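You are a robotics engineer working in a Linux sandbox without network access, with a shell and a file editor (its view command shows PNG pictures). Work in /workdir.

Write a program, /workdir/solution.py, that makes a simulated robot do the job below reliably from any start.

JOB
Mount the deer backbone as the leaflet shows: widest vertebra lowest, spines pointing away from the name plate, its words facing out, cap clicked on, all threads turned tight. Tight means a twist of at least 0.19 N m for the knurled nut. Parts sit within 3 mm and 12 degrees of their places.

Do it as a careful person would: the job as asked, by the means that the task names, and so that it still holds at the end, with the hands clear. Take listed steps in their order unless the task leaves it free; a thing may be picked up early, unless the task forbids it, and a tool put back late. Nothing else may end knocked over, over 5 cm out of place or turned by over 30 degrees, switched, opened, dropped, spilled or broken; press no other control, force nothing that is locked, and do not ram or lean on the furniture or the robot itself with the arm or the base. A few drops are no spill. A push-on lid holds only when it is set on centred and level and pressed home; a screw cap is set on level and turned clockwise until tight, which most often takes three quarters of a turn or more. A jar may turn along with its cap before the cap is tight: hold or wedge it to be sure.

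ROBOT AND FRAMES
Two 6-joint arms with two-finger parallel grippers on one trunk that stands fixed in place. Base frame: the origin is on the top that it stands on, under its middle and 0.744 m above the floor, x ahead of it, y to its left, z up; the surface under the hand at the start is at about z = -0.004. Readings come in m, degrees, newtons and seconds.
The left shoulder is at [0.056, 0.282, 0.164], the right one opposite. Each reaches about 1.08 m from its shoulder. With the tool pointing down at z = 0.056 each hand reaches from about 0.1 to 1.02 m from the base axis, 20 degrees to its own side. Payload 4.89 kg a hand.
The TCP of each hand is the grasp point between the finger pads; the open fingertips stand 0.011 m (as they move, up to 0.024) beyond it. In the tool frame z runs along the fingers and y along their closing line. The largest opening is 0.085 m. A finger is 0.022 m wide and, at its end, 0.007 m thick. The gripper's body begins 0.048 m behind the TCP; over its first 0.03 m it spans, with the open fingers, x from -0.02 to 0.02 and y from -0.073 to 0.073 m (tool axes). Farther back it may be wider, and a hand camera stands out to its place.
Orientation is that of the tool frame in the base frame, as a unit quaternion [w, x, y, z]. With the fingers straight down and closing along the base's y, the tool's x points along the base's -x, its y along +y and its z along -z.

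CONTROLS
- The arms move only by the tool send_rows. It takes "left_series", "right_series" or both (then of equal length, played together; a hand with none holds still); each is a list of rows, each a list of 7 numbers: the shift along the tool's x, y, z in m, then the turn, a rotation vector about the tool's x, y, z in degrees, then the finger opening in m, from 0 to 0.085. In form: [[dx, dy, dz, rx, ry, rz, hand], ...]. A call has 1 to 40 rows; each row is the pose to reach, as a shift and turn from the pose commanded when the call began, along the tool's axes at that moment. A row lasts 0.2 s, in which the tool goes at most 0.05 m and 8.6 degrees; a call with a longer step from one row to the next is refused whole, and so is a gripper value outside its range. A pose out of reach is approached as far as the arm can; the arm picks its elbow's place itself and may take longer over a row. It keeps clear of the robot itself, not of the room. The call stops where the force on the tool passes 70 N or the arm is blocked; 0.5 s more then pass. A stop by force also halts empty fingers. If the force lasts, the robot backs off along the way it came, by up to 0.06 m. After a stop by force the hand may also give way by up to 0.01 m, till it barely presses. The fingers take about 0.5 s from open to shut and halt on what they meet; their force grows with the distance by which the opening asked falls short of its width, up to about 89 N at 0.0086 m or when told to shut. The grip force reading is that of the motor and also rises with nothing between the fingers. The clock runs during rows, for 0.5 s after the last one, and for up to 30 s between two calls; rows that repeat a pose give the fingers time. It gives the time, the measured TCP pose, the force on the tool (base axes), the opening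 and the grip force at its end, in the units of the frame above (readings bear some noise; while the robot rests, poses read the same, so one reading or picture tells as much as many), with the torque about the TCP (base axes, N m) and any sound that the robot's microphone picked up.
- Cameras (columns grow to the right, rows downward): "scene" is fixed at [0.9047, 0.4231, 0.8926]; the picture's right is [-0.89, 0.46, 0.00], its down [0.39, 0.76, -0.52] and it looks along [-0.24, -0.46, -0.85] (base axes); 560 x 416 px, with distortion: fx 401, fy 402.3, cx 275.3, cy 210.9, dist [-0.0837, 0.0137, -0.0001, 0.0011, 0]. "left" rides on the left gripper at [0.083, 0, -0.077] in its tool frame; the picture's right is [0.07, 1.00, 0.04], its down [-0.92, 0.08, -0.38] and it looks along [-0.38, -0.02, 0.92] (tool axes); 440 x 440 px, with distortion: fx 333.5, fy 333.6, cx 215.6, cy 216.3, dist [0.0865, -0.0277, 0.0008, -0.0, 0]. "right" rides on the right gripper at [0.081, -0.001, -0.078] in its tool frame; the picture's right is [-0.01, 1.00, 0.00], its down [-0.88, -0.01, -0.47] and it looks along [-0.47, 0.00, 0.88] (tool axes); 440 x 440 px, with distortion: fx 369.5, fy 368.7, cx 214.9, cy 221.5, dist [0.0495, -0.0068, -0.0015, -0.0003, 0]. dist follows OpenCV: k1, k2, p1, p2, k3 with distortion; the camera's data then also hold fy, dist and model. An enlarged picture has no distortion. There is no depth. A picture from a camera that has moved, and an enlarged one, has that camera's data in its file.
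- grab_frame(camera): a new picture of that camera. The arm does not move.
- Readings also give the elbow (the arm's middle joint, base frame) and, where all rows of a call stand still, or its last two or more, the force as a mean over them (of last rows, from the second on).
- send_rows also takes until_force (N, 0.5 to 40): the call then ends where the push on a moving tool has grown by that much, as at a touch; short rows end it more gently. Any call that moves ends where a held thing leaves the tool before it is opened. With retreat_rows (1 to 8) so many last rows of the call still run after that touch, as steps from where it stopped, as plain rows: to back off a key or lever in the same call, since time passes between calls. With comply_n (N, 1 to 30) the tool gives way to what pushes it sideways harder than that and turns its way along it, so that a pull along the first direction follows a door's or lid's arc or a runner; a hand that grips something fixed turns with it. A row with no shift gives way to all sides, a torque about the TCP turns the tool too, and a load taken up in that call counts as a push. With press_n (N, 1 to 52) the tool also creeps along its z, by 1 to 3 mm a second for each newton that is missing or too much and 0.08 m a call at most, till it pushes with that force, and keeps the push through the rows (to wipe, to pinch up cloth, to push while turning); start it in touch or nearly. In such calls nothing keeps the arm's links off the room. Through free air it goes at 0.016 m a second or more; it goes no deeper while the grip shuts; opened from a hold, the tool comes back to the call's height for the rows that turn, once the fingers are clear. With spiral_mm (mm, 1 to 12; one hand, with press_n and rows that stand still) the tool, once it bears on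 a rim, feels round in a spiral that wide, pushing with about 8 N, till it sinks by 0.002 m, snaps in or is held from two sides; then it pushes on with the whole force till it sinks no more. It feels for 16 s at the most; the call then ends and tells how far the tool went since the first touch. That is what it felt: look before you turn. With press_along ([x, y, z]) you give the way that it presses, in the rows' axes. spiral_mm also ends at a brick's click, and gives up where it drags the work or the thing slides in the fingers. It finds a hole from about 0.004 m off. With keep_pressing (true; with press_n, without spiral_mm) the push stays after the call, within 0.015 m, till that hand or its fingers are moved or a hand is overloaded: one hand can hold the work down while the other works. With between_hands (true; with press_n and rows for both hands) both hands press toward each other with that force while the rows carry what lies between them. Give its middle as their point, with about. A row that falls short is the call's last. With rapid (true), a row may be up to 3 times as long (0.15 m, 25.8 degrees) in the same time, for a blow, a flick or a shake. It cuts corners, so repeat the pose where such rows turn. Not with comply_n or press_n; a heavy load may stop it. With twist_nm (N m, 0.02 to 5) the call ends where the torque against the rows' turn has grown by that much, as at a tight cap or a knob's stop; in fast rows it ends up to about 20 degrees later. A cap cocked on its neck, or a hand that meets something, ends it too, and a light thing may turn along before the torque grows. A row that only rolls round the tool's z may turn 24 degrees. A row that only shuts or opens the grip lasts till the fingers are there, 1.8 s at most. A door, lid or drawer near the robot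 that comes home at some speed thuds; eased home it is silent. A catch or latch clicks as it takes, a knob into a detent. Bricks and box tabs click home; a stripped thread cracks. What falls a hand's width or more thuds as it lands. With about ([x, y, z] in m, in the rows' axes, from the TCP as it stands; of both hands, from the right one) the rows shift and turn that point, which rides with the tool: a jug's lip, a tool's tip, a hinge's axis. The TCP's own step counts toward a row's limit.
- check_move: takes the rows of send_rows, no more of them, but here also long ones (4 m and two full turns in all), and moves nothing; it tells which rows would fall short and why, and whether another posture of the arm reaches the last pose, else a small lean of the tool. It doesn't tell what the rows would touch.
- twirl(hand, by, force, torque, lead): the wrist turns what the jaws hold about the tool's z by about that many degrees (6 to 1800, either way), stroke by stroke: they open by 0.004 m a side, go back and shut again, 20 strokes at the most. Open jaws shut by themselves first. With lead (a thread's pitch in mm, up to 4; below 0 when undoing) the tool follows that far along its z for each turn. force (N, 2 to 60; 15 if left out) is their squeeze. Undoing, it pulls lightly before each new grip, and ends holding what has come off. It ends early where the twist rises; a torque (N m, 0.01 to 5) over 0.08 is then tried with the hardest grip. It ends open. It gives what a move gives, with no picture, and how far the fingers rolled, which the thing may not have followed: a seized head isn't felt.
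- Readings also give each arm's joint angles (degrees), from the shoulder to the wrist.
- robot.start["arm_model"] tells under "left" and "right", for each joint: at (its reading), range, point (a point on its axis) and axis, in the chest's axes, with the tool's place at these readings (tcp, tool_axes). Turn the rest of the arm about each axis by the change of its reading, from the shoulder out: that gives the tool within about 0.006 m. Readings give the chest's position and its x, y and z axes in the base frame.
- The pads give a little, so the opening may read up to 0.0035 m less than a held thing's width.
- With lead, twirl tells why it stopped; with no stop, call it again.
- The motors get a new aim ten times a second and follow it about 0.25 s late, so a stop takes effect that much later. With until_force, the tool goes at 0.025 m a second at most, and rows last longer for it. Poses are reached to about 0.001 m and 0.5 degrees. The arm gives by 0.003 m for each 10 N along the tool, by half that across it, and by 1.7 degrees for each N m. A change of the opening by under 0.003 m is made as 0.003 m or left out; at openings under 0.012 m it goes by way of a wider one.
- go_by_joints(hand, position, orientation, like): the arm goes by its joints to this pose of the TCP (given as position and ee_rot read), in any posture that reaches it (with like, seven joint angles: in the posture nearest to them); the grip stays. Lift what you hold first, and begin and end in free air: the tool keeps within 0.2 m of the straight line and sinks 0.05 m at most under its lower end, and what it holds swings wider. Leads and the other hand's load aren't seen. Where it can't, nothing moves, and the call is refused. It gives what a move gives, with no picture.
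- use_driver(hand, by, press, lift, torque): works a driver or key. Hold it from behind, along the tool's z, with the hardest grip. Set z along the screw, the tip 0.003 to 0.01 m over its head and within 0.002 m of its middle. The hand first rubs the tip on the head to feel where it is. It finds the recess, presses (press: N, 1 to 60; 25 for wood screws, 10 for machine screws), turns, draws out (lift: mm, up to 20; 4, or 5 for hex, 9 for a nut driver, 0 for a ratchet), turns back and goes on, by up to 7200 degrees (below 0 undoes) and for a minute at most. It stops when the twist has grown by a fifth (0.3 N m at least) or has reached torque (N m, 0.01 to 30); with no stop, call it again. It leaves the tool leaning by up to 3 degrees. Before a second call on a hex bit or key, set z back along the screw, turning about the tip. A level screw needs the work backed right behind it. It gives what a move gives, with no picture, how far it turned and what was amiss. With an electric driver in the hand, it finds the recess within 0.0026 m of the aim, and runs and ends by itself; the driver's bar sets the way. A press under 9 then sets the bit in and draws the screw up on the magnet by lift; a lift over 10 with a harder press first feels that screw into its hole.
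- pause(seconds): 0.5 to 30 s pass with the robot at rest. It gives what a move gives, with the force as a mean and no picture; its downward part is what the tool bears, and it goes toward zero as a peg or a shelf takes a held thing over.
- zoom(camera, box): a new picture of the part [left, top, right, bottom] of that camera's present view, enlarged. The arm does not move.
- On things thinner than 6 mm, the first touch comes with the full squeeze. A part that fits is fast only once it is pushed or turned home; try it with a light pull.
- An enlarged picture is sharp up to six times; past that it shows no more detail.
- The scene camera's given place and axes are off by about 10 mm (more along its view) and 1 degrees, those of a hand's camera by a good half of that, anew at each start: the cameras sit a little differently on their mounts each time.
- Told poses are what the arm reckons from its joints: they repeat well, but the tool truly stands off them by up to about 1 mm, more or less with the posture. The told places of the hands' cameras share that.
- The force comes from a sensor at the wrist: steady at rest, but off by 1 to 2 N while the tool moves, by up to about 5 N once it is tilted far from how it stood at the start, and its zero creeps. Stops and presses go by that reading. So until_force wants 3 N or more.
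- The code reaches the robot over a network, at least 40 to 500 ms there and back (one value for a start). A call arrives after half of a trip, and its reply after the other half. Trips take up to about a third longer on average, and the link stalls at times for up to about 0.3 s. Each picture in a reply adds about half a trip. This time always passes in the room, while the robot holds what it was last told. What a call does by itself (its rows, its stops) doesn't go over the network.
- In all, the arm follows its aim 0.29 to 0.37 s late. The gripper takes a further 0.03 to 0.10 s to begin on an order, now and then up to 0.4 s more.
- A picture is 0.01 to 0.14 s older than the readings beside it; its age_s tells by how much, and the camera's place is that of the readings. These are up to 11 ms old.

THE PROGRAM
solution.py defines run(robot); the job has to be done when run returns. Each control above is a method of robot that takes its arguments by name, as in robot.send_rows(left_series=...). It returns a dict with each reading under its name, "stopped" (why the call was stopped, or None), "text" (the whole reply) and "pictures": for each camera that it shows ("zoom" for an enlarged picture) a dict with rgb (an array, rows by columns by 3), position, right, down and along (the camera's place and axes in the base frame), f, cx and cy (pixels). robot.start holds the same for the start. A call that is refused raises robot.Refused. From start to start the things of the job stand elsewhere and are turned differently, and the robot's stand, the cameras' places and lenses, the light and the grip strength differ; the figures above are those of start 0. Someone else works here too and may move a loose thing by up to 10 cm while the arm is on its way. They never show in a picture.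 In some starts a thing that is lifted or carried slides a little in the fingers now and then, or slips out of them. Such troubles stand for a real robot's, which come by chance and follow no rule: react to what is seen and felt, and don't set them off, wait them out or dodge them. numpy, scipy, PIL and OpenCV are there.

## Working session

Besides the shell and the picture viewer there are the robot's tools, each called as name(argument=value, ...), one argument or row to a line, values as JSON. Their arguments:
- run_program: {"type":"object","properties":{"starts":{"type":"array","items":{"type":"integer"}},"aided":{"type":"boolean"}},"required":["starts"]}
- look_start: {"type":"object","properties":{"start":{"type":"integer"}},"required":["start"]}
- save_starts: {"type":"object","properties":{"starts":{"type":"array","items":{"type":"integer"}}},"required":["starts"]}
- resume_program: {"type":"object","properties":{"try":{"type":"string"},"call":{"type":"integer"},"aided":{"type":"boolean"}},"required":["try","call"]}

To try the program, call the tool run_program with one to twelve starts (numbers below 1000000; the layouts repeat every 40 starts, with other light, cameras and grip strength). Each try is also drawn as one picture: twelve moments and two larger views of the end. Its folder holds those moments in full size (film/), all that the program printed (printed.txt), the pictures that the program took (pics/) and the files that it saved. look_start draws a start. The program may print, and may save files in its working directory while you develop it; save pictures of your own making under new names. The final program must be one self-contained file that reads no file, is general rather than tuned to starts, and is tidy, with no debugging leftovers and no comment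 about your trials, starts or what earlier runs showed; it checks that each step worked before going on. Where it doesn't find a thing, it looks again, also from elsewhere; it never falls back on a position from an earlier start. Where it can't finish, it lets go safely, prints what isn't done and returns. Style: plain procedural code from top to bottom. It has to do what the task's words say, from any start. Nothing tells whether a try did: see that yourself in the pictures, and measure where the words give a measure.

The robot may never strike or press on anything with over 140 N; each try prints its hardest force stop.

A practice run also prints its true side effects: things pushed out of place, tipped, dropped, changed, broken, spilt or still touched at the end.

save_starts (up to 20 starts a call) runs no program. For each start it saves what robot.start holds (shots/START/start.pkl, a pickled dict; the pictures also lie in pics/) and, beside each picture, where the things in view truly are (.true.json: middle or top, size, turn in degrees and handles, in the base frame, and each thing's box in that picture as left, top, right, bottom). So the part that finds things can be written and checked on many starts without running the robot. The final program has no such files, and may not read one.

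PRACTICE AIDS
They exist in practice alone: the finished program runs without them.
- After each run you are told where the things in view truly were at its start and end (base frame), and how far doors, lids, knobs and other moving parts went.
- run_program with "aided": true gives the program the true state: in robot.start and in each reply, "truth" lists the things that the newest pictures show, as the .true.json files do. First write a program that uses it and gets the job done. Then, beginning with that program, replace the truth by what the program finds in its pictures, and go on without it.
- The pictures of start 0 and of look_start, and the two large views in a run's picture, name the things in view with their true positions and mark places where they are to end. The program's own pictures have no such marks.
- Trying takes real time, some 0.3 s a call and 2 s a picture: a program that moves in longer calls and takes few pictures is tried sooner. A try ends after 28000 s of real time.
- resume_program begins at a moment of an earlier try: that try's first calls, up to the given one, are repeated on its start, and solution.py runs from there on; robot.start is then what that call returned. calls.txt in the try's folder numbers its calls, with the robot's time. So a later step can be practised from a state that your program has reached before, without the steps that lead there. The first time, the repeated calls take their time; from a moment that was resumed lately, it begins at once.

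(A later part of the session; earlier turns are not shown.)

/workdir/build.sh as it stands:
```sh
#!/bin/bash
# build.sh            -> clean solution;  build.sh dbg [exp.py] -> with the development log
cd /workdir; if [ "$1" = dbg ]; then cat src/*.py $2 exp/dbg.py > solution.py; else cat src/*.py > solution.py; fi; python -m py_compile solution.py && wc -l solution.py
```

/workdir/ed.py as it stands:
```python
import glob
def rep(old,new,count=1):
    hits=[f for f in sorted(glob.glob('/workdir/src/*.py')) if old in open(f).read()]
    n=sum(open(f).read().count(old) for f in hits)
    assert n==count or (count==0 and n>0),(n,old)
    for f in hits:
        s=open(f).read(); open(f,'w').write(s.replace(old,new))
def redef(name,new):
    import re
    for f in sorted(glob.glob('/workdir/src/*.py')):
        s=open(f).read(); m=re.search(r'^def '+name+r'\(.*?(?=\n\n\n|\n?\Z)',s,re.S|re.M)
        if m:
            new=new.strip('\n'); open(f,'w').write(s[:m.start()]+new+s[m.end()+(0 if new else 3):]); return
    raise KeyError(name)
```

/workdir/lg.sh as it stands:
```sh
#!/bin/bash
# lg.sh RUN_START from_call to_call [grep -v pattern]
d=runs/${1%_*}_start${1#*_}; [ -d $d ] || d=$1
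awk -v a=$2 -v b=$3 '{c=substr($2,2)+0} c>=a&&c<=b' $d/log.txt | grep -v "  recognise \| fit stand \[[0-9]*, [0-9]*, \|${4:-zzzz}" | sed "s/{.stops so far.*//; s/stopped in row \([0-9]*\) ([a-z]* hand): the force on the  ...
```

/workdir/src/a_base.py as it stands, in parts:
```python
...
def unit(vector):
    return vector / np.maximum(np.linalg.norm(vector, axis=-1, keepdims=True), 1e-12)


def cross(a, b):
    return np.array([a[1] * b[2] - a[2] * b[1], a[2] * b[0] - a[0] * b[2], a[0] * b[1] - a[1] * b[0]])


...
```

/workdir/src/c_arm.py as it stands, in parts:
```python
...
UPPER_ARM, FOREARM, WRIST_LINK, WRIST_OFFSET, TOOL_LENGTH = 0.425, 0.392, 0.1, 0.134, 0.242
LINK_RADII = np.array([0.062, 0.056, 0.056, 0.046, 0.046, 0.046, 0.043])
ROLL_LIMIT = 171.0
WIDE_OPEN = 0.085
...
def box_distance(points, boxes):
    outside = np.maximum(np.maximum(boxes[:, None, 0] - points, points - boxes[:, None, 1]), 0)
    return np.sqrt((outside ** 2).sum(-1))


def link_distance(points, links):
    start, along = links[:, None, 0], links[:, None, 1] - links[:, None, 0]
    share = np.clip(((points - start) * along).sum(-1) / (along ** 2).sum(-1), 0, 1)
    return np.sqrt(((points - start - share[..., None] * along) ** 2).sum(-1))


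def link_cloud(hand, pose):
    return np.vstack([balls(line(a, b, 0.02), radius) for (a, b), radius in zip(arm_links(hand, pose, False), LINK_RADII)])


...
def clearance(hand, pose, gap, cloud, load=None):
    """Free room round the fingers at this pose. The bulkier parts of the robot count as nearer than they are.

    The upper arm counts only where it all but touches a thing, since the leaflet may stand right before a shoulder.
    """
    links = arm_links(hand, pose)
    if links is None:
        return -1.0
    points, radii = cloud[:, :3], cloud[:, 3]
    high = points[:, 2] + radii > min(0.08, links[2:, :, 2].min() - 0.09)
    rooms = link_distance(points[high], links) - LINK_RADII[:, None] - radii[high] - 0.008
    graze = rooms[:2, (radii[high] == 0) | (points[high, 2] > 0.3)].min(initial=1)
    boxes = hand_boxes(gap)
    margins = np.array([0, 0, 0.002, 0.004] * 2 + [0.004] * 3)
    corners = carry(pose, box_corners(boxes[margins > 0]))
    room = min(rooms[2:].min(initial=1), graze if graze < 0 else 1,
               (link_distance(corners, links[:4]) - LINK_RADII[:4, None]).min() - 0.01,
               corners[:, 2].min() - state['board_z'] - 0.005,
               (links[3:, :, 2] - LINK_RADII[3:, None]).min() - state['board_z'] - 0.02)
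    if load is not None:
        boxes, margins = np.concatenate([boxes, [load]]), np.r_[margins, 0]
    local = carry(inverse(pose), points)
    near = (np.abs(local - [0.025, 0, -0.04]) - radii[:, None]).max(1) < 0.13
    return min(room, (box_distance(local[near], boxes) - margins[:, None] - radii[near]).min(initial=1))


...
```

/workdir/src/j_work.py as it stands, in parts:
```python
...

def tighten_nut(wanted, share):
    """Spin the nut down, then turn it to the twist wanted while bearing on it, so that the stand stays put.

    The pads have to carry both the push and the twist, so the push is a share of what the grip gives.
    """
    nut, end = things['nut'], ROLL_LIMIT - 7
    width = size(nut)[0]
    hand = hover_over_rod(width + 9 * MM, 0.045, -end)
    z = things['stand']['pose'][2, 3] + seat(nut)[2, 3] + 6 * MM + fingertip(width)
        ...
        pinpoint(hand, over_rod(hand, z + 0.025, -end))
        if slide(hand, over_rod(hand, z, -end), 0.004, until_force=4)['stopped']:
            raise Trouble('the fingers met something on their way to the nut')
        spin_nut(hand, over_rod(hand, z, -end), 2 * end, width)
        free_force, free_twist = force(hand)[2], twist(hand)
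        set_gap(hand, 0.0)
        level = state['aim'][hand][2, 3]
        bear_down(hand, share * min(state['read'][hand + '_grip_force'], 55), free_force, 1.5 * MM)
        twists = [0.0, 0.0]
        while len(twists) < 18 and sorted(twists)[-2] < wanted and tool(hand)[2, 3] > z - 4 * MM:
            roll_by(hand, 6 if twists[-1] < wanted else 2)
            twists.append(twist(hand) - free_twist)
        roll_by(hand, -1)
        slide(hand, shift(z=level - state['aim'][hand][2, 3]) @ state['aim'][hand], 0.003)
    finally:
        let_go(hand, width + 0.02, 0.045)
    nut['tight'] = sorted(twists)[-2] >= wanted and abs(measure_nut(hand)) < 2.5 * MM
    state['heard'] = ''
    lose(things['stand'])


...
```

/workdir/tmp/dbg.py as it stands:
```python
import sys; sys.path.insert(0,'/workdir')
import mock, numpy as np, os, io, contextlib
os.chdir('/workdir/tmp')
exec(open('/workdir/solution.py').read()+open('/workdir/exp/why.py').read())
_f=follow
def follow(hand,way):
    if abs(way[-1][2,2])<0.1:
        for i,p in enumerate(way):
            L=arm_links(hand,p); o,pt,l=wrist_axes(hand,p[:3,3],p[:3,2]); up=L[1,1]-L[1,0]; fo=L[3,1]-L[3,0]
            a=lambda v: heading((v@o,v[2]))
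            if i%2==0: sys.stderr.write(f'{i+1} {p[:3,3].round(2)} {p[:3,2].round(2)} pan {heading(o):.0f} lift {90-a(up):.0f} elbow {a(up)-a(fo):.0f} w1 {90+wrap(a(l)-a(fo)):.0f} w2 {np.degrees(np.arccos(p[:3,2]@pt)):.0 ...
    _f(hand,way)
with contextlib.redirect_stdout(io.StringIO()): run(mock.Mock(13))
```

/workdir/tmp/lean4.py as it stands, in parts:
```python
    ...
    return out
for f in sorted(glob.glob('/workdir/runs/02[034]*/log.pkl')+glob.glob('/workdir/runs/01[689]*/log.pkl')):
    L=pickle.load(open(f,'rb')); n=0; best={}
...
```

```bash
cd /workdir && PYTHONPATH=. python3 - <<'EOF'
from ed import *
rep("""LINK_RADII = np.array([0.062, 0.056, 0.056, 0.046, 0.046, 0.046, 0.043])
""","""LINK_RADII = np.array([0.062, 0.056, 0.056, 0.057, 0.046, 0.046, 0.043])
HOUSINGS = np.array([[[x - 0.058, -0.06, -0.065], [x + 0.058, 0.06, 0.075]] for x in (0, UPPER_ARM)])  # on the upper arm
""")
rep("""def link_cloud(hand, pose):""",'''def housing_distance(points, links):
    """How far points are from the housings of the shoulder and of the elbow."""
    along, inward = unit(links[1, 1] - links[1, 0]), unit(links[0, 1] - links[0, 0])
    return box_distance((points - links[1, 0]) @ np.column_stack([along, cross(inward, along), inward]), HOUSINGS)


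def link_cloud(hand, pose):''')
rep("""    rooms = link_distance(points[high], links) - LINK_RADII[:, None] - radii[high] - 0.008
""","""    rooms = link_distance(points[high], links) - LINK_RADII[:, None]
    rooms[[0, 2]] = np.minimum(rooms[[0, 2]], housing_distance(points[high], links) + [[0.005], [-0.004]])
    rooms -= radii[high] + 0.008
""")
EOF
./build.sh >/dev/null; cat > tmp/lean5.py <<'EOF'
src=open('/workdir/tmp/lean4.py').read()
a,b=src.split("for f in sorted",1)
exec(a)
def slab(points,links):
    along, inward = unit(links[1, 1] - links[1, 0]), unit(links[0, 1] - links[0, 0])
    loc=(points - links[1, 0]) @ np.column_stack([along, cross(inward, along), inward])
    d=housing_distance(points,links)
    return [(d[k].min()*1000,*loc[d[k].argmin()]*1000) for k in (0,1)]
exec("for f in sorted"+b.replace('v[0]<30','v[0]<20'))
EOF
head -20 tmp/pl2.py; OMP_NUM_THREADS=1 timeout 500 python3 tmp/lean5.py; ./lg.sh 024_start28 1 10
```

```text
import sys
exec(open('/workdir/lv.py').read().split("if __name__")[0])
def br(x): return f'<{x[0,3]*1000:.0f} {x[1,3]*1000:.0f} y{heading(x[:3,0]):.0f} l{lean(x[:3,2]):.0f}>'
def at(L,name):
    n=max(v['n'] for v in L['views'] if v['things'][name]['pose'] is not None and not v['things'][name]['mounted'] and 'look_closely' in v['tag'] and v['things']['stand']['pose'] is not None)
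    use(L,n); state.update({k:L['fixed'][k] for k in ('shoulder','mount','lens')}); state['load']=dict.fromkeys(HANDS)
if __name__=='__main__':
  rng=np.random.default_rng(1)
  for d in sys.argv[1:]:
    L=open_log(d)
    for name,rests in (('nut',[(180,0),(90,0),(54,0)]),('vertebra 2',[(180,0),(90,4),(-90,45)]),('vertebra 6',[(180,0),(90,10),(-90,65)]),('name plate',[(90,0),(-90,0)]),('cork disc 2',[(0,0)]),('cap',[(0,0)])):
        for ax,ay in rests:
            out=[]; t0=time.process_time()
            for k in range(5):
                at(L,name); part=things[name]; cloud=obstacles(name)
                while True:
                    p=carry(things['board']['pose'],[rng.uniform(-.3,.3),rng.uniform(-.13,.13),0])
                    rest=turn(EZ,rng.uniform(0,360))@turn(EY,ay)@turn(EX,ax)@shift(*-middle(part)); rest=shift(*p)@shift(z=-cloud_of(part,rest)[:,2].min())@rest
                    if cloud_distance(cloud_of(part,rest),cloud)>0.006 and np.linalg.norm((p-things['stand']['pose'][:3,3])[:2])>0.075: break
                put(part,rest); pl=make_plan(part)
018_start11 ('leaflet', 0) (1, 50, 61, 75, 'r', 2, '')
018_start14 ('leaflet', 0) (0, -25, 59, 70, 'r', 79, '')
018_start50 ('leaflet', 0) (3, 61, 57, 76, 'r', 2, '')
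018_start8 ('leaflet', 0) (0, 19, 57, 68, 'r', 222, '')
018_start9 ('leaflet', 0) (5, 54, 65, 70, 'r', 278, '')
019_start11 ('leaflet', 0) (1, 50, 60, 76, 'r', 2, '')
019_start14 ('leaflet', 0) (0, -24, 59, 71, 'r', 52, '')
019_start48
019_start55 ('leaflet', 0) (2, 50, 61, 76, 'r', 2, '')
019_start7 ('leaflet', 0) (17, 69, 74, -25, 'r', 1, '')
020_start49
020_start50 ('leaflet', 0) (3, 61, 57, 76, 'r', 2, '')
020_start84 ('leaflet', 0) (18, 71, 28, 88, 'r', 101, '')
020_start91 ('leaflet', 0) (2, 48, 62, 61, 'r', 204, '')
023_start20 ('leaflet', 0) (16, 69, 73, -28, 'r', 193, '')
023_start21 ('leaflet', 0) (7, 57, 66, 79, 'r', 104, '')
023_start22 ('leaflet', 0) (0, 47, 60, 68, 'r', 2, '')
023_start23
023_start24 ('leaflet', 0) (16, 54, -63, 91, 'l', 129, '')
024_start22 ('leaflet', 0) (5, 57, 60, 80, 'r', 2, '')
024_start25 ('leaflet', 0) (0, 40, 56, 73, 'r', 206, '')
024_start26 ('leaflet', 0) (0, 58, 54, 71, 'r', 192, '')
024_start27 ('leaflet', 0) (0, 35, 51, 73, 'r', 184, '') ('stand', 1) (4, 384, -64, 76, 'l', 99, '')
024_start28 ('leaflet', 0) (1, 52, 61, 72, 'r', 195, '')
024_start29 ('leaflet', 0) (0, 50, 59, 25, 'r', 219, '')awk: fatal: cannot open file `024_start28/log.txt' for reading: No such file or directory
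```

```bash
cd /workdir && PYTHONPATH=. python3 - <<'EOF'
from ed import *
rep("""HOUSINGS = np.array([[[x - 0.058, -0.06, -0.065], [x + 0.058, 0.06, 0.075]] for x in (0, UPPER_ARM)])  # on the upper arm
""","")
redef('housing_distance','''def drum_distance(points, links):
    """How far points are from the drums that house the shoulder and the elbow."""
    offsets = points - links[1, :, None]
    aside = np.abs(offsets @ unit(links[0, 1] - links[0, 0]))
    radial = np.sqrt(np.abs((offsets ** 2).sum(-1) - aside ** 2))
    return np.hypot(np.maximum(radial - [[0.06], [0.08]], 0), np.maximum(aside - 0.075, 0))
''')
rep("housing_distance(points[high], links) + [[0.005], [-0.004]])","drum_distance(points[high], links))")
EOF
./build.sh >/dev/null; sed -i 's/housing_distance/drum_distance/' tmp/lean5.py; OMP_NUM_THREADS=1 timeout 500 python3 tmp/lean5.py; grep leant runs/024_start28/log.txt; grep -h leant runs/024_start27/log.txt | head -3; cat all.sh
```

```text
018_start11 ('leaflet', 0) (4, 5, 60, 79, 'r', 207, '')
018_start14 ('leaflet', 0) (0, -10, 48, 71, 'r', 4, '') ('stand', 1) (13, 444, -91, 56, 'l', 69, '')
018_start50 ('leaflet', 0) (15, 8, 71, 84, 'r', 247, '')
018_start8 ('leaflet', 0) (0, 19, 57, 68, 'r', 222, '') ('stand', 1) (9, 399, -85, -52, 'l', 58, '')
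018_start9 ('leaflet', 0) (13, 19, 62, 87, 'r', 557, '')
019_start11 ('leaflet', 0) (6, 2, 65, 78, 'r', 2, '')
019_start14 ('leaflet', 0) (0, -11, 49, 71, 'r', 4, '')
019_start48
019_start55 ('leaflet', 0) (8, 2, 66, 81, 'r', 2, '')
019_start7
020_start49
020_start50 ('leaflet', 0) (15, 8, 71, 85, 'r', 994, '')
020_start84
020_start91 ('leaflet', 0) (3, 2, 63, 72, 'r', 204, '')
023_start20
023_start21
023_start22 ('leaflet', 0) (10, 39, 56, 82, 'r', 2, '')
023_start23
023_start24
024_start22 ('leaflet', 0) (10, 15, 65, 82, 'r', 2, '')
024_start25 ('leaflet', 0) (7, 3, 62, 82, 'r', 160, '')
024_start26 ('leaflet', 0) (12, 35, 62, 79, 'r', 192, '')
024_start27 ('leaflet', 0) (1, 35, 51, 73, 'r', 184, '') ('stand', 1) (0, 385, -68, 74, 'l', 99, '')
024_start28 ('leaflet', 0) (6, 15, 62, 80, 'r', 195, '')
024_start29 ('leaflet', 0) (0, -16, 53, 58, 'r', 219, '')
   10.2 c5       . r 6  <388.7 -425.1 383.7 y-105.0 l179.8> g85.0/85.3 G 0.1 F [-0.2, -0.4, 0.2] Q 0.01   {'the right upper arm leant on something, up to 4 N': ''}
  495.8 c233     . l 4  <731.9 -160.8 63.2 y142.2 l179.7> g71.5/72.0 G 0.0 F [0.7, -1.0, 1.0] Q 0.02   {'the left upper arm leant on something, up to 15 N': ''}
  498.8 c234     . l 8 {'until_force': 4} <735.3 -154.3 62.9 y142.2 l179.5> g71.5/72.0 G 0.0 F [1.5, -0.8, 0.0] Q 0.0  stopped in row 7 (left hand): the arm was blocked (upper arm on someth {'the left upper arm leant on something, up to 79 N': '', 'hardest press of base, trunk or arm so far': '78 N', 'stops so far': 1}
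  565.4 c261     . l 4 {'until_force': 4} <688.9 -196.5 30.1 y-120.7 l179.8> g71.5/72.3 G 0.0 F [0.6, -0.5, 0.5] Q 0.01   {'the left upper arm leant on something, up to 12 N': '', 'hardest press of base, trunk or arm so far': '78 N', 'stops so far': 1}
#!/bin/bash
# all.sh starts... : oracle mock on two cores
cd /workdir; export OMP_NUM_THREADS=1
printf '%s\n' "$@" | xargs -P2 -I{} sh -c 'OR=${OR-1} python sim.py {} > tmp/out{}.txt 2>&1'
for s in "$@"; do grep -v '^t ' tmp/out$s.txt | grep -v 'Not mounted: \[\]' | uniq -c | cut -c1-170; done
```

```bash
cd /workdir && PYTHONPATH=. python3 - <<'EOF'
from ed import *
redef('drum_distance','''def elbow_distance(points, links):
    """How far points are from the drum that houses the elbow."""
    offsets = points - links[1, 1]
    aside = np.abs(offsets @ unit(links[0, 1] - links[0, 0]))
    radial = np.sqrt(np.abs((offsets ** 2).sum(-1) - aside ** 2))
    return np.hypot(np.maximum(radial - 0.08, 0), np.maximum(aside - 0.078, 0))
''')
rep("rooms[[0, 2]] = np.minimum(rooms[[0, 2]], drum_distance(points[high], links))","rooms[2] = np.minimum(rooms[2], elbow_distance(points[high], links))")
EOF
./tq.sh 024_start22 024_start25 024_start26 024_start27 024_start28 023_start20 023_start21 023_start23 023_start24 2>&1 | cut -c1-400; cat tq.sh
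```

```text
== 024_start22
Traceback (most recent call last):
  File "<stdin>", line 3, in <module>
FileNotFoundError: [Errno 2] No such file or directory: 'runs/024_startstart22/log.txt'
== 024_start25
Traceback (most recent call last):
  File "<stdin>", line 3, in <module>
FileNotFoundError: [Errno 2] No such file or directory: 'runs/024_startstart25/log.txt'
== 024_start26
Traceback (most recent call last):
  File "<stdin>", line 3, in <module>
FileNotFoundError: [Errno 2] No such file or directory: 'runs/024_startstart26/log.txt'
== 024_start27
Traceback (most recent call last):
  File "<stdin>", line 3, in <module>
FileNotFoundError: [Errno 2] No such file or directory: 'runs/024_startstart27/log.txt'
== 024_start28
Traceback (most recent call last):
  File "<stdin>", line 3, in <module>
FileNotFoundError: [Errno 2] No such file or directory: 'runs/024_startstart28/log.txt'
== 023_start20
Traceback (most recent call last):
  File "<stdin>", line 3, in <module>
FileNotFoundError: [Errno 2] No such file or directory: 'runs/023_startstart20/log.txt'
== 023_start21
Traceback (most recent call last):
  File "<stdin>", line 3, in <module>
FileNotFoundError: [Errno 2] No such file or directory: 'runs/023_startstart21/log.txt'
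== 023_start23
Traceback (most recent call last):
  File "<stdin>", line 3, in <module>
FileNotFoundError: [Errno 2] No such file or directory: 'runs/023_startstart23/log.txt'
== 023_start24
Traceback (most recent call last):
  File "<stdin>", line 3, in <module>
FileNotFoundError: [Errno 2] No such file or directory: 'runs/023_startstart24/log.txt'
#!/bin/bash
# tq.sh RUN_START...: tightening and cap press traces
for r in "$@"; do d=runs/${r%_*}_start${r#*_}; echo "== $r"
python - $d <<'P'
import re,sys
mode=None; out=''
for l in open(sys.argv[1]+'/log.txt'):
    if re.search(r'\d +tighten_nut',l): mode='spin'; out+='\n T:'; n=0
    if re.search(r'\d +click_cap',l): mode='cap0'; out+='\n C:'
    if re.search(r' bear_down',l) and '=' not in l and mode in('spin','cap0'):
        out+=f' strokes {n} G{g} ' if mode=='spin' else ''; mode={'spin':'t','cap0':'c'}[mode]; p0=p
    if '= tighten' in l or '= click_cap' in l: mode=None
    q=re.search(r' \. [lr] (\d+) (.*?)<([-\d.]+) ([-\d.]+) ([-\d.]+).* G ([\d.]+) F \[(.*?)\] Q ([-\d.]+) (\w*)',l)
    if q:
        p=[float(q[k]) for k in (3,4,5)]; F=eval(q[7]); g=q[6]
        if mode=='spin' and 'twist' in l: n+=1
        if mode=='t' and q[1]=='3' and p[2]<p0[2]+3: out+=f'{p[2]-p0[2]:.1f}/{F[2]:.0f}/{q[8]} '
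        if mode=='c' and q[1]=='1' and (F[2]>50 or q[9] or 28<F[2]<33): out+=f'({p[0]-p0[0]:.1f},{p[1]-p0[1]:.1f},{p[2]-p0[2]:.1f})F{F[0]:.0f},{F[1]:.0f},{F[2]:.0f}{q[9]} '
print(out[1:])
P
done
```

```bash
cd /workdir && ./tq.sh 024_22 024_25 024_26 024_27 024_28 023_20 023_21 023_23 023_24 020_49 020_50 020_84 020_91 019_11 019_14 019_48 019_55 019_7 2>&1 | grep -v " C:" | cut -c1-330
```

```text
== 024_22
 T: strokes 8 G40.5 -0.1/13/0.14 -0.1/13/0.17 -0.1/13/0.2 -0.3/13/0.21 -0.9/12/0.1 -1.2/9/0.29 -1.2/10/0.28 -1.4/10/0.25 -1.4/10/0.27 -1.4/10/0.27 -1.5/9/0.28 -1.5/10/0.26 -1.6/9/0.25 -1.6/9/0.29 -1.6/10/0.28 -1.7/10/0.29 -1.7/10/-0.08 
 T: strokes 1 G41.4 -1.2/19/0.23 -1.7/19/0.4 -1.6/17/0.29 -1.6/17/-0.08 
== 024_25
 T: strokes 7 G46.0 -0.1/16/0.23 -0.1/16/0.22 -0.3/15/0.25 -1.3/13/0.19 -1.8/13/0.28 -1.9/11/0.34 -1.9/11/0.35 -1.9/12/-0.13 -1.9/0/0.02 
== 024_26
 T: strokes 8 G90.2 0.0/19/0.14 0.0/19/0.16 -0.1/18/0.18 -0.1/19/0.23 0.0/20/0.31 0.0/18/0.3 0.0/18/-0.13 0.0/0/-0.01 
== 024_27
 T: strokes 7 G51.8 -0.1/18/0.26 -0.1/18/0.29 -0.1/17/0.39 -0.1/17/0.36 -0.1/18/-0.18 -0.1/0/-0.05 
== 024_28
 T: strokes 7 G48.0 0.0/16/0.15 0.0/17/0.21 -0.1/16/0.23 -0.1/16/0.28 -0.1/16/0.3 -0.1/16/-0.12 0.0/-0/-0.06 
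== 023_20
 T: strokes 6 G87.3 0.0/21/0.14 0.0/20/0.11 0.0/21/0.15 -0.1/21/0.18 -0.1/21/0.2 -0.1/20/0.21 -0.1/20/0.28 -0.1/20/0.28 -0.1/21/-0.18 -0.1/1/-0.03 
== 023_21
 T: strokes 6 G62.5 0.0/18/0.17 0.0/18/0.15 0.0/17/0.21 0.0/18/0.23 0.0/17/0.29 0.0/18/0.29 0.0/18/-0.16 0.0/1/-0.09 
== 023_23
 T: strokes 6 G45.2 0.0/14/0.09 0.0/14/0.13 0.0/15/0.17 0.0/14/0.21 0.0/14/0.23 0.0/14/0.3 0.0/14/0.17 0.0/14/0.35 0.0/14/-0.19 0.0/1/0.03 
== 023_24
 T: strokes 8 G92.1 -0.1/16/0.21 -0.1/18/0.22 -0.1/17/0.23 -0.1/17/0.24 -0.1/17/-0.2 0.0/0/0.01 
== 020_49
 T: strokes 8 G33.0 -0.5/9/0.16 -0.7/9/0.21 -0.9/9/0.19 -1.0/9/0.27 -1.1/9/0.3 -1.2/7/0.04 
== 020_50

== 020_84
 T: strokes 6 G92.2 -0.1/18/0.13 -0.1/18/0.11 -0.1/19/0.15 -0.1/18/0.22 -0.1/18/0.25 -0.1/19/0.28 -0.1/18/-0.15 -0.1/1/-0.06 
== 020_91
 T: strokes 6 G31.8 -0.1/10/0.13 -0.1/10/0.19 -0.2/11/0.19 -0.2/10/0.21 -0.6/10/0.21 -1.7/8/0.15 -2.3/7/-0.01 -3.1/5/0.05 -3.4/5/0.14 -3.4/5/-0.14 
 T: strokes 1 G31.4 -3.3/10/0.13 -4.1/10/0.24 -4.2/9/0.04 -3.3/-3/0.01 
 T: strokes 1 G32.1 -0.7/6/0.09 -1.3/5/-0.02 -1.5/4/0.17 -1.7/3/0.18 -1.8/4/0.19 -2.0/4/0.18 -2.1/4/0.16 -2.2/4/0.18 -2.3/4/0.18 -2.4/2/0.18 -2.4/3/0.15 -2.5/3/0.13 -2.5/3/0.15 -2.5/3/0.17 -2.5/3/0.17 -2.6/3/0.15 -2.6/3/0.03 
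 T: strokes 1 G32.1 -1.1/10/0.08 -1.6/8/0.19 -1.8/7/0.2 -2.0/7/0.22 -2.0/5/0.12 -2.3/6/0.18 -2.6/6/0.19 -2.9/5/0.13 -3.5/5/0.14 -3.8/4/0.03 -3.8/4/-0.06 
 T: strokes 1 G31.4 -0.4/4/0.08 -0.6/2/0.15 -0.7/3/0.22 -0.7/3/0.19 -0.7/3/0.19 -0.8/3/0.2 -0.8/3/-0.05 
== 019_11
 T: strokes 6 G29.4 -0.2/9/0.1 -0.2/8/0.12 -0.2/8/0.25 -0.4/6/0.25 -0.5/8/0.23 -0.6/7/0.24 -0.7/7/0.22 -1.1/8/0.25 -1.2/7/0.27 -1.2/7/0.24 -1.3/6/0.25 -1.4/6/0.21 -1.5/5/0.2 -1.5/5/0.16 -1.6/5/0.22 -1.7/6/0.26 -1.7/6/-0.12 
 T: strokes 1 G30.2 -0.2/14/0.12 -0.7/14/0.2 -1.5/11/0.29 -1.9/11/0.27 -1.9/11/-0.08 -1.3/-6/0.01 
== 019_14
 T: strokes 8 G82.8 0.0/19/0.18 0.1/18/0.39 0.1/19/0.44 0.1/19/0.1 0.0/0/0.07 
== 019_48
 T: strokes 8 G34.7 -0.1/13/0.1 -0.1/12/0.13 -0.1/13/0.37 -0.2/12/0.56 -0.2/12/0.07 
== 019_55
 T: strokes 9 G42.7 -0.2/13/0.23 -0.2/13/0.25 -0.5/13/0.37 -0.6/13/0.36 -0.6/10/0.06 -0.5/1/0.0 
== 019_7
 T: strokes 6 G40.7 -0.1/13/0.17 -0.5/12/0.35 -0.7/12/0.32 -0.8/12/-0.04 -0.7/0/-0.04 
```

```bash
cd /workdir && PYTHONPATH=. python3 - <<'EOF'
from ed import *
rep("""def tighten_nut(wanted, share):""",'''def is_reached(twists, wanted):
    """Single readings scatter: two have to reach the twist wanted, or four come near it."""
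    return sorted(twists)[-2] >= wanted or sorted(twists)[-4] >= (wanted + 0.2) / 2


def tighten_nut(wanted, share):''')
rep("""        twists = [0.0, 0.0]
        while len(twists) < 18 and sorted(twists)[-2] < wanted and""","""        twists = [0.0] * 4
        while len(twists) < 20 and not is_reached(twists, wanted) and""")
rep("nut['tight'] = sorted(twists)[-2] >= wanted and","nut['tight'] = is_reached(twists, wanted) and")
EOF
./build.sh; ls shots | tr '\n' ' '; timeout 570 ./all.sh 0 1 2 3 4 5 6 7 8 9
```

```text
2146 solution.py
0 1 10 11 12 13 14 15 16 18 19 2 3 4 5 6 7 8 9       1   SIM leaflet at [0.06 0.03]
      1   SIM leaflet at [0.   0.05]
      1 The backbone is mounted.
      1 START 0 sim time 800 calls 329 pics 179 cpu 42.2 on 14 leaflet [0.   0.05]
      1   SIM released bone from 0.0 up [ 0. -0.  1.]
      1   SIM released bone from 0.0 up [-0. -0.  1.]
      1 The backbone is mounted.
      1 START 1 sim time 797 calls 324 pics 184 cpu 58.5 on 14 leaflet [0. 0.]
      1   SIM released plate from 0.0 up [ 0. -0.  1.]
      1 The backbone is mounted.
      1 START 2 sim time 800 calls 324 pics 179 cpu 39.2 on 14 leaflet [0. 0.]
      1   SIM leaflet at [0.06 3.57]
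      1   SIM leaflet at [0.   0.08]
      1 The backbone is mounted.
      1 START 3 sim time 806 calls 329 pics 178 cpu 61.7 on 14 leaflet [0.   0.08]
      1   SIM leaflet at [0.06 0.  ]
      1   SIM leaflet at [0. 0.]
      1 The backbone is mounted.
      1 START 4 sim time 814 calls 332 pics 180 cpu 36.8 on 14 leaflet [0. 0.]
      1   SIM leaflet at [0.08 0.02]
      1   SIM released plate from 0.0 up [0. 0. 1.]
      1   SIM leaflet at [0.   0.03]
      1 The backbone is mounted.
      1 START 5 sim time 824 calls 339 pics 182 cpu 49.3 on 14 leaflet [0.   0.03]
      1   SIM released bone from -0.0 up [-0.  0.  1.]
      2   SIM released bone from 0.0 up [0. 0. 1.]
      1 The backbone is mounted.
      1 START 6 sim time 842 calls 342 pics 186 cpu 71.3 on 14 leaflet [0. 0.]
      1   SIM leaflet at [0.12 5.53]
      1   SIM leaflet at [0.   0.03]
      1 The backbone is mounted.
      1 START 7 sim time 798 calls 324 pics 180 cpu 139.7 on 14 leaflet [0.   0.03]
      1   SIM leaflet at [0.04 0.  ]
      1   SIM leaflet at [0.09 0.  ]
      1   SIM released cap from -0.0 up [-0. -1.  0.]
      1   SIM leaflet at [0. 0.]
      1 The backbone is mounted.
      1 START 8 sim time 883 calls 359 pics 185 cpu 63.7 on 14 leaflet [0. 0.]
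      1   SIM leaflet at [0.16 7.13]
      1   SIM released plate from 0.0 up [0. 0. 1.]
      1   SIM leaflet at [0.   0.06]
      1 The backbone is mounted.
      1 START 9 sim time 843 calls 345 pics 183 cpu 41.6 on 14 leaflet [0.   0.06]
```

```bash
cd /workdir; pgrep -af "sim.py" ; grep -n "is_reached\|elbow_distance" src/*.py; timeout 570 ./all.sh 10 11 12 13 14 15 16 18 19 | grep -v "SIM released"
```

```text
src/c_arm.py:87:def elbow_distance(points, links):
src/c_arm.py:123:    rooms[2] = np.minimum(rooms[2], elbow_distance(points[high], links))
src/j_work.py:351:def is_reached(twists, wanted):
src/j_work.py:375:        while len(twists) < 20 and not is_reached(twists, wanted) and tool(hand)[2, 3] > z - 4 * MM:
src/j_work.py:382:    nut['tight'] = is_reached(twists, wanted) and abs(measure_nut(hand)) < 2.5 * MM
      1   SIM leaflet at [0.08 0.01]
      1   SIM leaflet at [0.   0.01]
      1 The backbone is mounted.
      1 START 10 sim time 851 calls 341 pics 181 cpu 59.7 on 14 leaflet [0.   0.01]
      1   SIM leaflet at [0.04 0.  ]
      1   SIM leaflet at [0.   0.01]
      1 The backbone is mounted.
      1 START 11 sim time 817 calls 331 pics 179 cpu 56.0 on 14 leaflet [0.   0.01]
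      1 The backbone is mounted.
      1 START 12 sim time 865 calls 346 pics 187 cpu 56.0 on 14 leaflet [0. 0.]
      1   SIM leaflet at [0.04 0.01]
      1   SIM leaflet at [0.04 0.23]
      1   SIM leaflet at [0.   0.04]
      1 The backbone is mounted.
      1 START 13 sim time 839 calls 344 pics 182 cpu 43.5 on 14 leaflet [0.   0.04]
      1 The backbone is mounted.
      1 START 14 sim time 742 calls 304 pics 174 cpu 41.2 on 14 leaflet [0. 0.]
      1   SIM leaflet at [0.04 0.01]
      1   SIM leaflet at [0.   0.04]
      1 The backbone is mounted.
      1 START 15 sim time 823 calls 335 pics 178 cpu 37.1 on 14 leaflet [0.   0.04]
      1 The backbone is mounted.
      1 START 16 sim time 821 calls 333 pics 183 cpu 68.9 on 14 leaflet [0. 0.]
      1   SIM leaflet at [0.12 0.73]
      1   SIM leaflet at [0. 0.]
      1 The backbone is mounted.
      1 START 18 sim time 811 calls 326 pics 177 cpu 54.5 on 14 leaflet [0. 0.]
      1   SIM leaflet at [0.08 0.96]
      1   SIM leaflet at [0.   0.01]
      1 The backbone is mounted.
      1 START 19 sim time 833 calls 343 pics 182 cpu 50.9 on 14 leaflet [0.   0.01]
```

```bash
cd /workdir && cp -r src old/src11 && ./build.sh dbg
```

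```text
2265 solution.py
```

run_program(
  starts=[27,29,48],
)

```text
start 27: the program ran to its end; ended at 1356 s after 652 calls; force stops 0; side effects: none; picture: runs/026_start27/film.png
truly, at the start (base frame, m): slate specimen stand middle [0.267, 0.037, 0.135], turned 145.0 degrees; loin vertebra middle [0.616, -0.26, 0.022], turned 25.0 degrees; cork disc middle [0.343, 0.171, 0.018], turned -13.0 degrees; loin vertebra middle [0.525, 0.034, 0.021], turned 61.0 degrees; cork disc middle [0.29, 0.215, 0.018], turned 140.0 degrees; loin vertebra middle [0.573, -0.147, 0.021], turned 13.0 degrees; cork disc middle [0.248, 0.26, 0.018], turned 132.0 degrees; loin vertebra middle [0.733, -0.16, 0.02], turned -38.0 degrees; cork disc middle [0.294, 0.12, 0.018], turned -64.0 degrees; loin vertebra middle [0.423, -0.215, 0.02], turned -4.0 degrees; cork disc middle [0.246, 0.165, 0.018], turned -37.0 degrees; loin vertebra middle [0.335, -0.174, 0.019], turned 138.0 degrees; name plate middle [0.413, 0.102, 0.024], turned -43.0 degrees; knurled nut middle [0.431, -0.102, 0.014], turned -35.0 degrees; backbone project board middle [0.43, -0.064, 0.007], turned 137.0 degrees; backbone leaflet middle [0.168, -0.248, 0.131], turned 132.0 degrees
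truly, at the end (base frame, m): slate specimen stand middle [0.268, 0.037, 0.135], turned 145.0 degrees; loin vertebra middle [0.259, 0.026, 0.054], turned 142.0 degrees; cork disc middle [0.268, 0.037, 0.141], turned -50.0 degrees; loin vertebra middle [0.259, 0.025, 0.089], turned 143.0 degrees; loin vertebra middle [0.259, 0.024, 0.124], turned 145.0 degrees; loin vertebra middle [0.259, 0.024, 0.157], turned 144.0 degrees; cork disc middle [0.268, 0.037, 0.072], turned -139.0 degrees; loin vertebra middle [0.258, 0.024, 0.19], turned 144.0 degrees; cork disc middle [0.267, 0.037, 0.107], turned -56.0 degrees; loin vertebra middle [0.258, 0.023, 0.221], turned 145.0 degrees; name plate middle [0.293, 0.072, 0.046], turned 145.0 degrees; knurled nut middle [0.268, 0.037, 0.241], turned 111.0 degrees; acorn cap middle [0.268, 0.037, 0.264], turned -98.0 degrees; backbone leaflet middle [0.168, -0.248, 0.131], turned 132.0 degrees; backbone project board middle [0.43, -0.064, 0.007], turned 137.0 degrees
Trouble: stopped in row 8 (left hand): the held thing left the tool; the commanded pose is now the measured one
The backbone is mounted.
t 1355.5 calls 652 views 204 cpu 217

start 29: the program ran to its end; ended at 1037 s after 630 calls; force stops 0; side effects: none; picture: runs/026_start29/film.png
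truly, at the start (base frame, m): slate specimen stand middle [0.433, -0.038, 0.122], turned -169.0 degrees; loin vertebra middle [0.507, -0.453, 0.018], turned -56.0 degrees; cork disc middle [0.611, 0.115, 0.014], turned 93.0 degrees; loin vertebra middle [0.654, -0.267, 0.017], turned -156.0 degrees; cork disc middle [0.605, 0.172, 0.014], turned -93.0 degrees; loin vertebra middle [0.46, -0.247, 0.017], turned 127.0 degrees; cork disc middle [0.601, 0.236, 0.014], turned -90.0 degrees; loin vertebra middle [0.534, -0.378, 0.016], turned 16.0 degrees; cork disc middle [0.548, 0.115, 0.014], turned -114.0 degrees; loin vertebra middle [0.642, -0.409, 0.016], turned -155.0 degrees; cork disc middle [0.542, 0.174, 0.014], turned -98.0 degrees; loin vertebra middle [0.458, -0.354, 0.015], turned 137.0 degrees; name plate middle [0.6, 0.014, 0.019], turned -100.0 degrees; knurled nut middle [0.443, 0.149, 0.01], turned -127.0 degrees; acorn cap middle [0.556, 0.314, 0.002], turned 107.0 degrees; backbone project board middle [0.521, -0.098, 0.004], turned 93.0 degrees
truly, at the end (base frame, m): slate specimen stand middle [0.433, -0.036, 0.122], turned -173.0 degrees; loin vertebra middle [0.435, -0.049, 0.047], turned -172.0 degrees; cork disc middle [0.433, -0.036, 0.096], turned 71.0 degrees; loin vertebra middle [0.434, -0.05, 0.08], turned -172.0 degrees; cork disc middle [0.432, -0.036, 0.158], turned -124.0 degrees; loin vertebra middle [0.434, -0.05, 0.112], turned -173.0 degrees; cork disc middle [0.432, -0.036, 0.188], turned -122.0 degrees; loin vertebra middle [0.434, -0.051, 0.143], turned -174.0 degrees; cork disc middle [0.433, -0.036, 0.064], turned -147.0 degrees; loin vertebra middle [0.434, -0.051, 0.173], turned -174.0 degrees; cork disc middle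 [0.433, -0.036, 0.128], turned -127.0 degrees; loin vertebra middle [0.435, -0.051, 0.202], turned -173.0 degrees; name plate middle [0.428, 0.003, 0.04], turned -173.0 degrees; knurled nut middle [0.433, -0.036, 0.22], turned 67.0 degrees; acorn cap middle [0.432, -0.036, 0.242], turned -36.0 degrees
Trouble: the vertebra 6 is not where it was
The backbone is mounted.
t 1037.4 calls 630 views 214 cpu 202

start 48: the program ran to its end; ended at 1184 s after 629 calls; force stops 0; side effects: none; picture: runs/026_start48/film.png
truly, at the start (base frame, m): slate specimen stand middle [0.279, 0.072, 0.124], turned 60.0 degrees; loin vertebra middle [0.586, -0.303, 0.019], turned -47.0 degrees; cork disc middle [0.442, 0.172, 0.015], turned 101.0 degrees; loin vertebra middle [0.656, -0.122, 0.019], turned 17.0 degrees; cork disc middle [0.41, 0.224, 0.015], turned -59.0 degrees; loin vertebra middle [0.541, -0.141, 0.018], turned 10.0 degrees; cork disc middle [0.378, 0.275, 0.015], turned -26.0 degrees; loin vertebra middle [0.73, -0.306, 0.018], turned 130.0 degrees; cork disc middle [0.384, 0.139, 0.015], turned -45.0 degrees; loin vertebra middle [0.405, -0.143, 0.017], turned -34.0 degrees; cork disc middle [0.349, 0.188, 0.015], turned -59.0 degrees; loin vertebra middle [0.449, -0.261, 0.017], turned -78.0 degrees; name plate middle [0.476, 0.074, 0.02], turned -48.0 degrees; knurled nut middle [0.418, 0.322, 0.003], turned -97.0 degrees; acorn cap middle [0.24, 0.212, 0.012], turned 68.0 degrees; backbone project board middle [0.467, -0.056, 0.005], turned 123.0 degrees
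truly, at the end (base frame, m): slate specimen stand middle [0.279, 0.072, 0.124], turned 60.0 degrees; loin vertebra middle [0.267, 0.079, 0.049], turned 59.0 degrees; cork disc middle [0.279, 0.073, 0.129], turned 83.0 degrees; loin vertebra middle [0.267, 0.079, 0.081], turned 62.0 degrees; cork disc middle [0.279, 0.072, 0.159], turned -88.0 degrees; loin vertebra middle [0.267, 0.079, 0.113], turned 60.0 degrees; loin vertebra middle [0.266, 0.079, 0.144], turned 62.0 degrees; loin vertebra middle [0.266, 0.08, 0.174], turned 60.0 degrees; loin vertebra middle [0.266, 0.08, 0.203], turned 60.0 degrees; name plate middle [0.314, 0.053, 0.041], turned 60.0 degrees; knurled nut middle [0.279, 0.072, 0.221], turned 4.0 degrees; acorn cap middle [0.279, 0.072, 0.242], turned 143.0 degrees; backbone leaflet middle [0.226, -0.28, 0.13], turned 115.0 degrees
The backbone is mounted.
t 1183.7 calls 629 views 207 cpu 190
```

```bash
cd /workdir; grep -H "leant" runs/026*/log.txt | cut -c1-260; ./tq.sh 026_27 026_29 026_48 | cut -c1-300; grep -h -o "{'[a-z ,]*[a-z]" runs/026*/log.txt | sort | uniq -c
```

```text
== 026_27
 T: strokes 7 G51.9 0.0/17/0.18 0.0/18/0.28 0.0/17/0.22 0.0/17/0.3 0.0/18/0.0 0.0/1/0.02 
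 C:(0.0,-0.1,-1.3)F-2,0,12snap 
== 026_29
 T: strokes 6 G38.0 0.0/13/0.07 0.0/13/0.09 0.0/14/0.12 0.0/13/0.15 0.0/13/0.18 0.0/13/0.2 0.0/14/0.26 0.0/14/0.27 0.0/13/0.28 -0.1/13/-0.16 
 C:(0.7,0.6,-0.4)F-2,-1,30 (1.2,1.2,-0.8)F-4,-1,51 (1.5,1.2,-0.9)F-4,-2,55 
== 026_48
 T: strokes 8 G35.0 0.0/13/0.25 0.0/13/0.26 0.0/14/0.31 0.0/14/0.3 0.0/14/0.35 0.0/14/-0.12 
 C:(0.2,-0.2,-1.5)F-0,1,13snap 
     21 {'twist
    243 {'until
```

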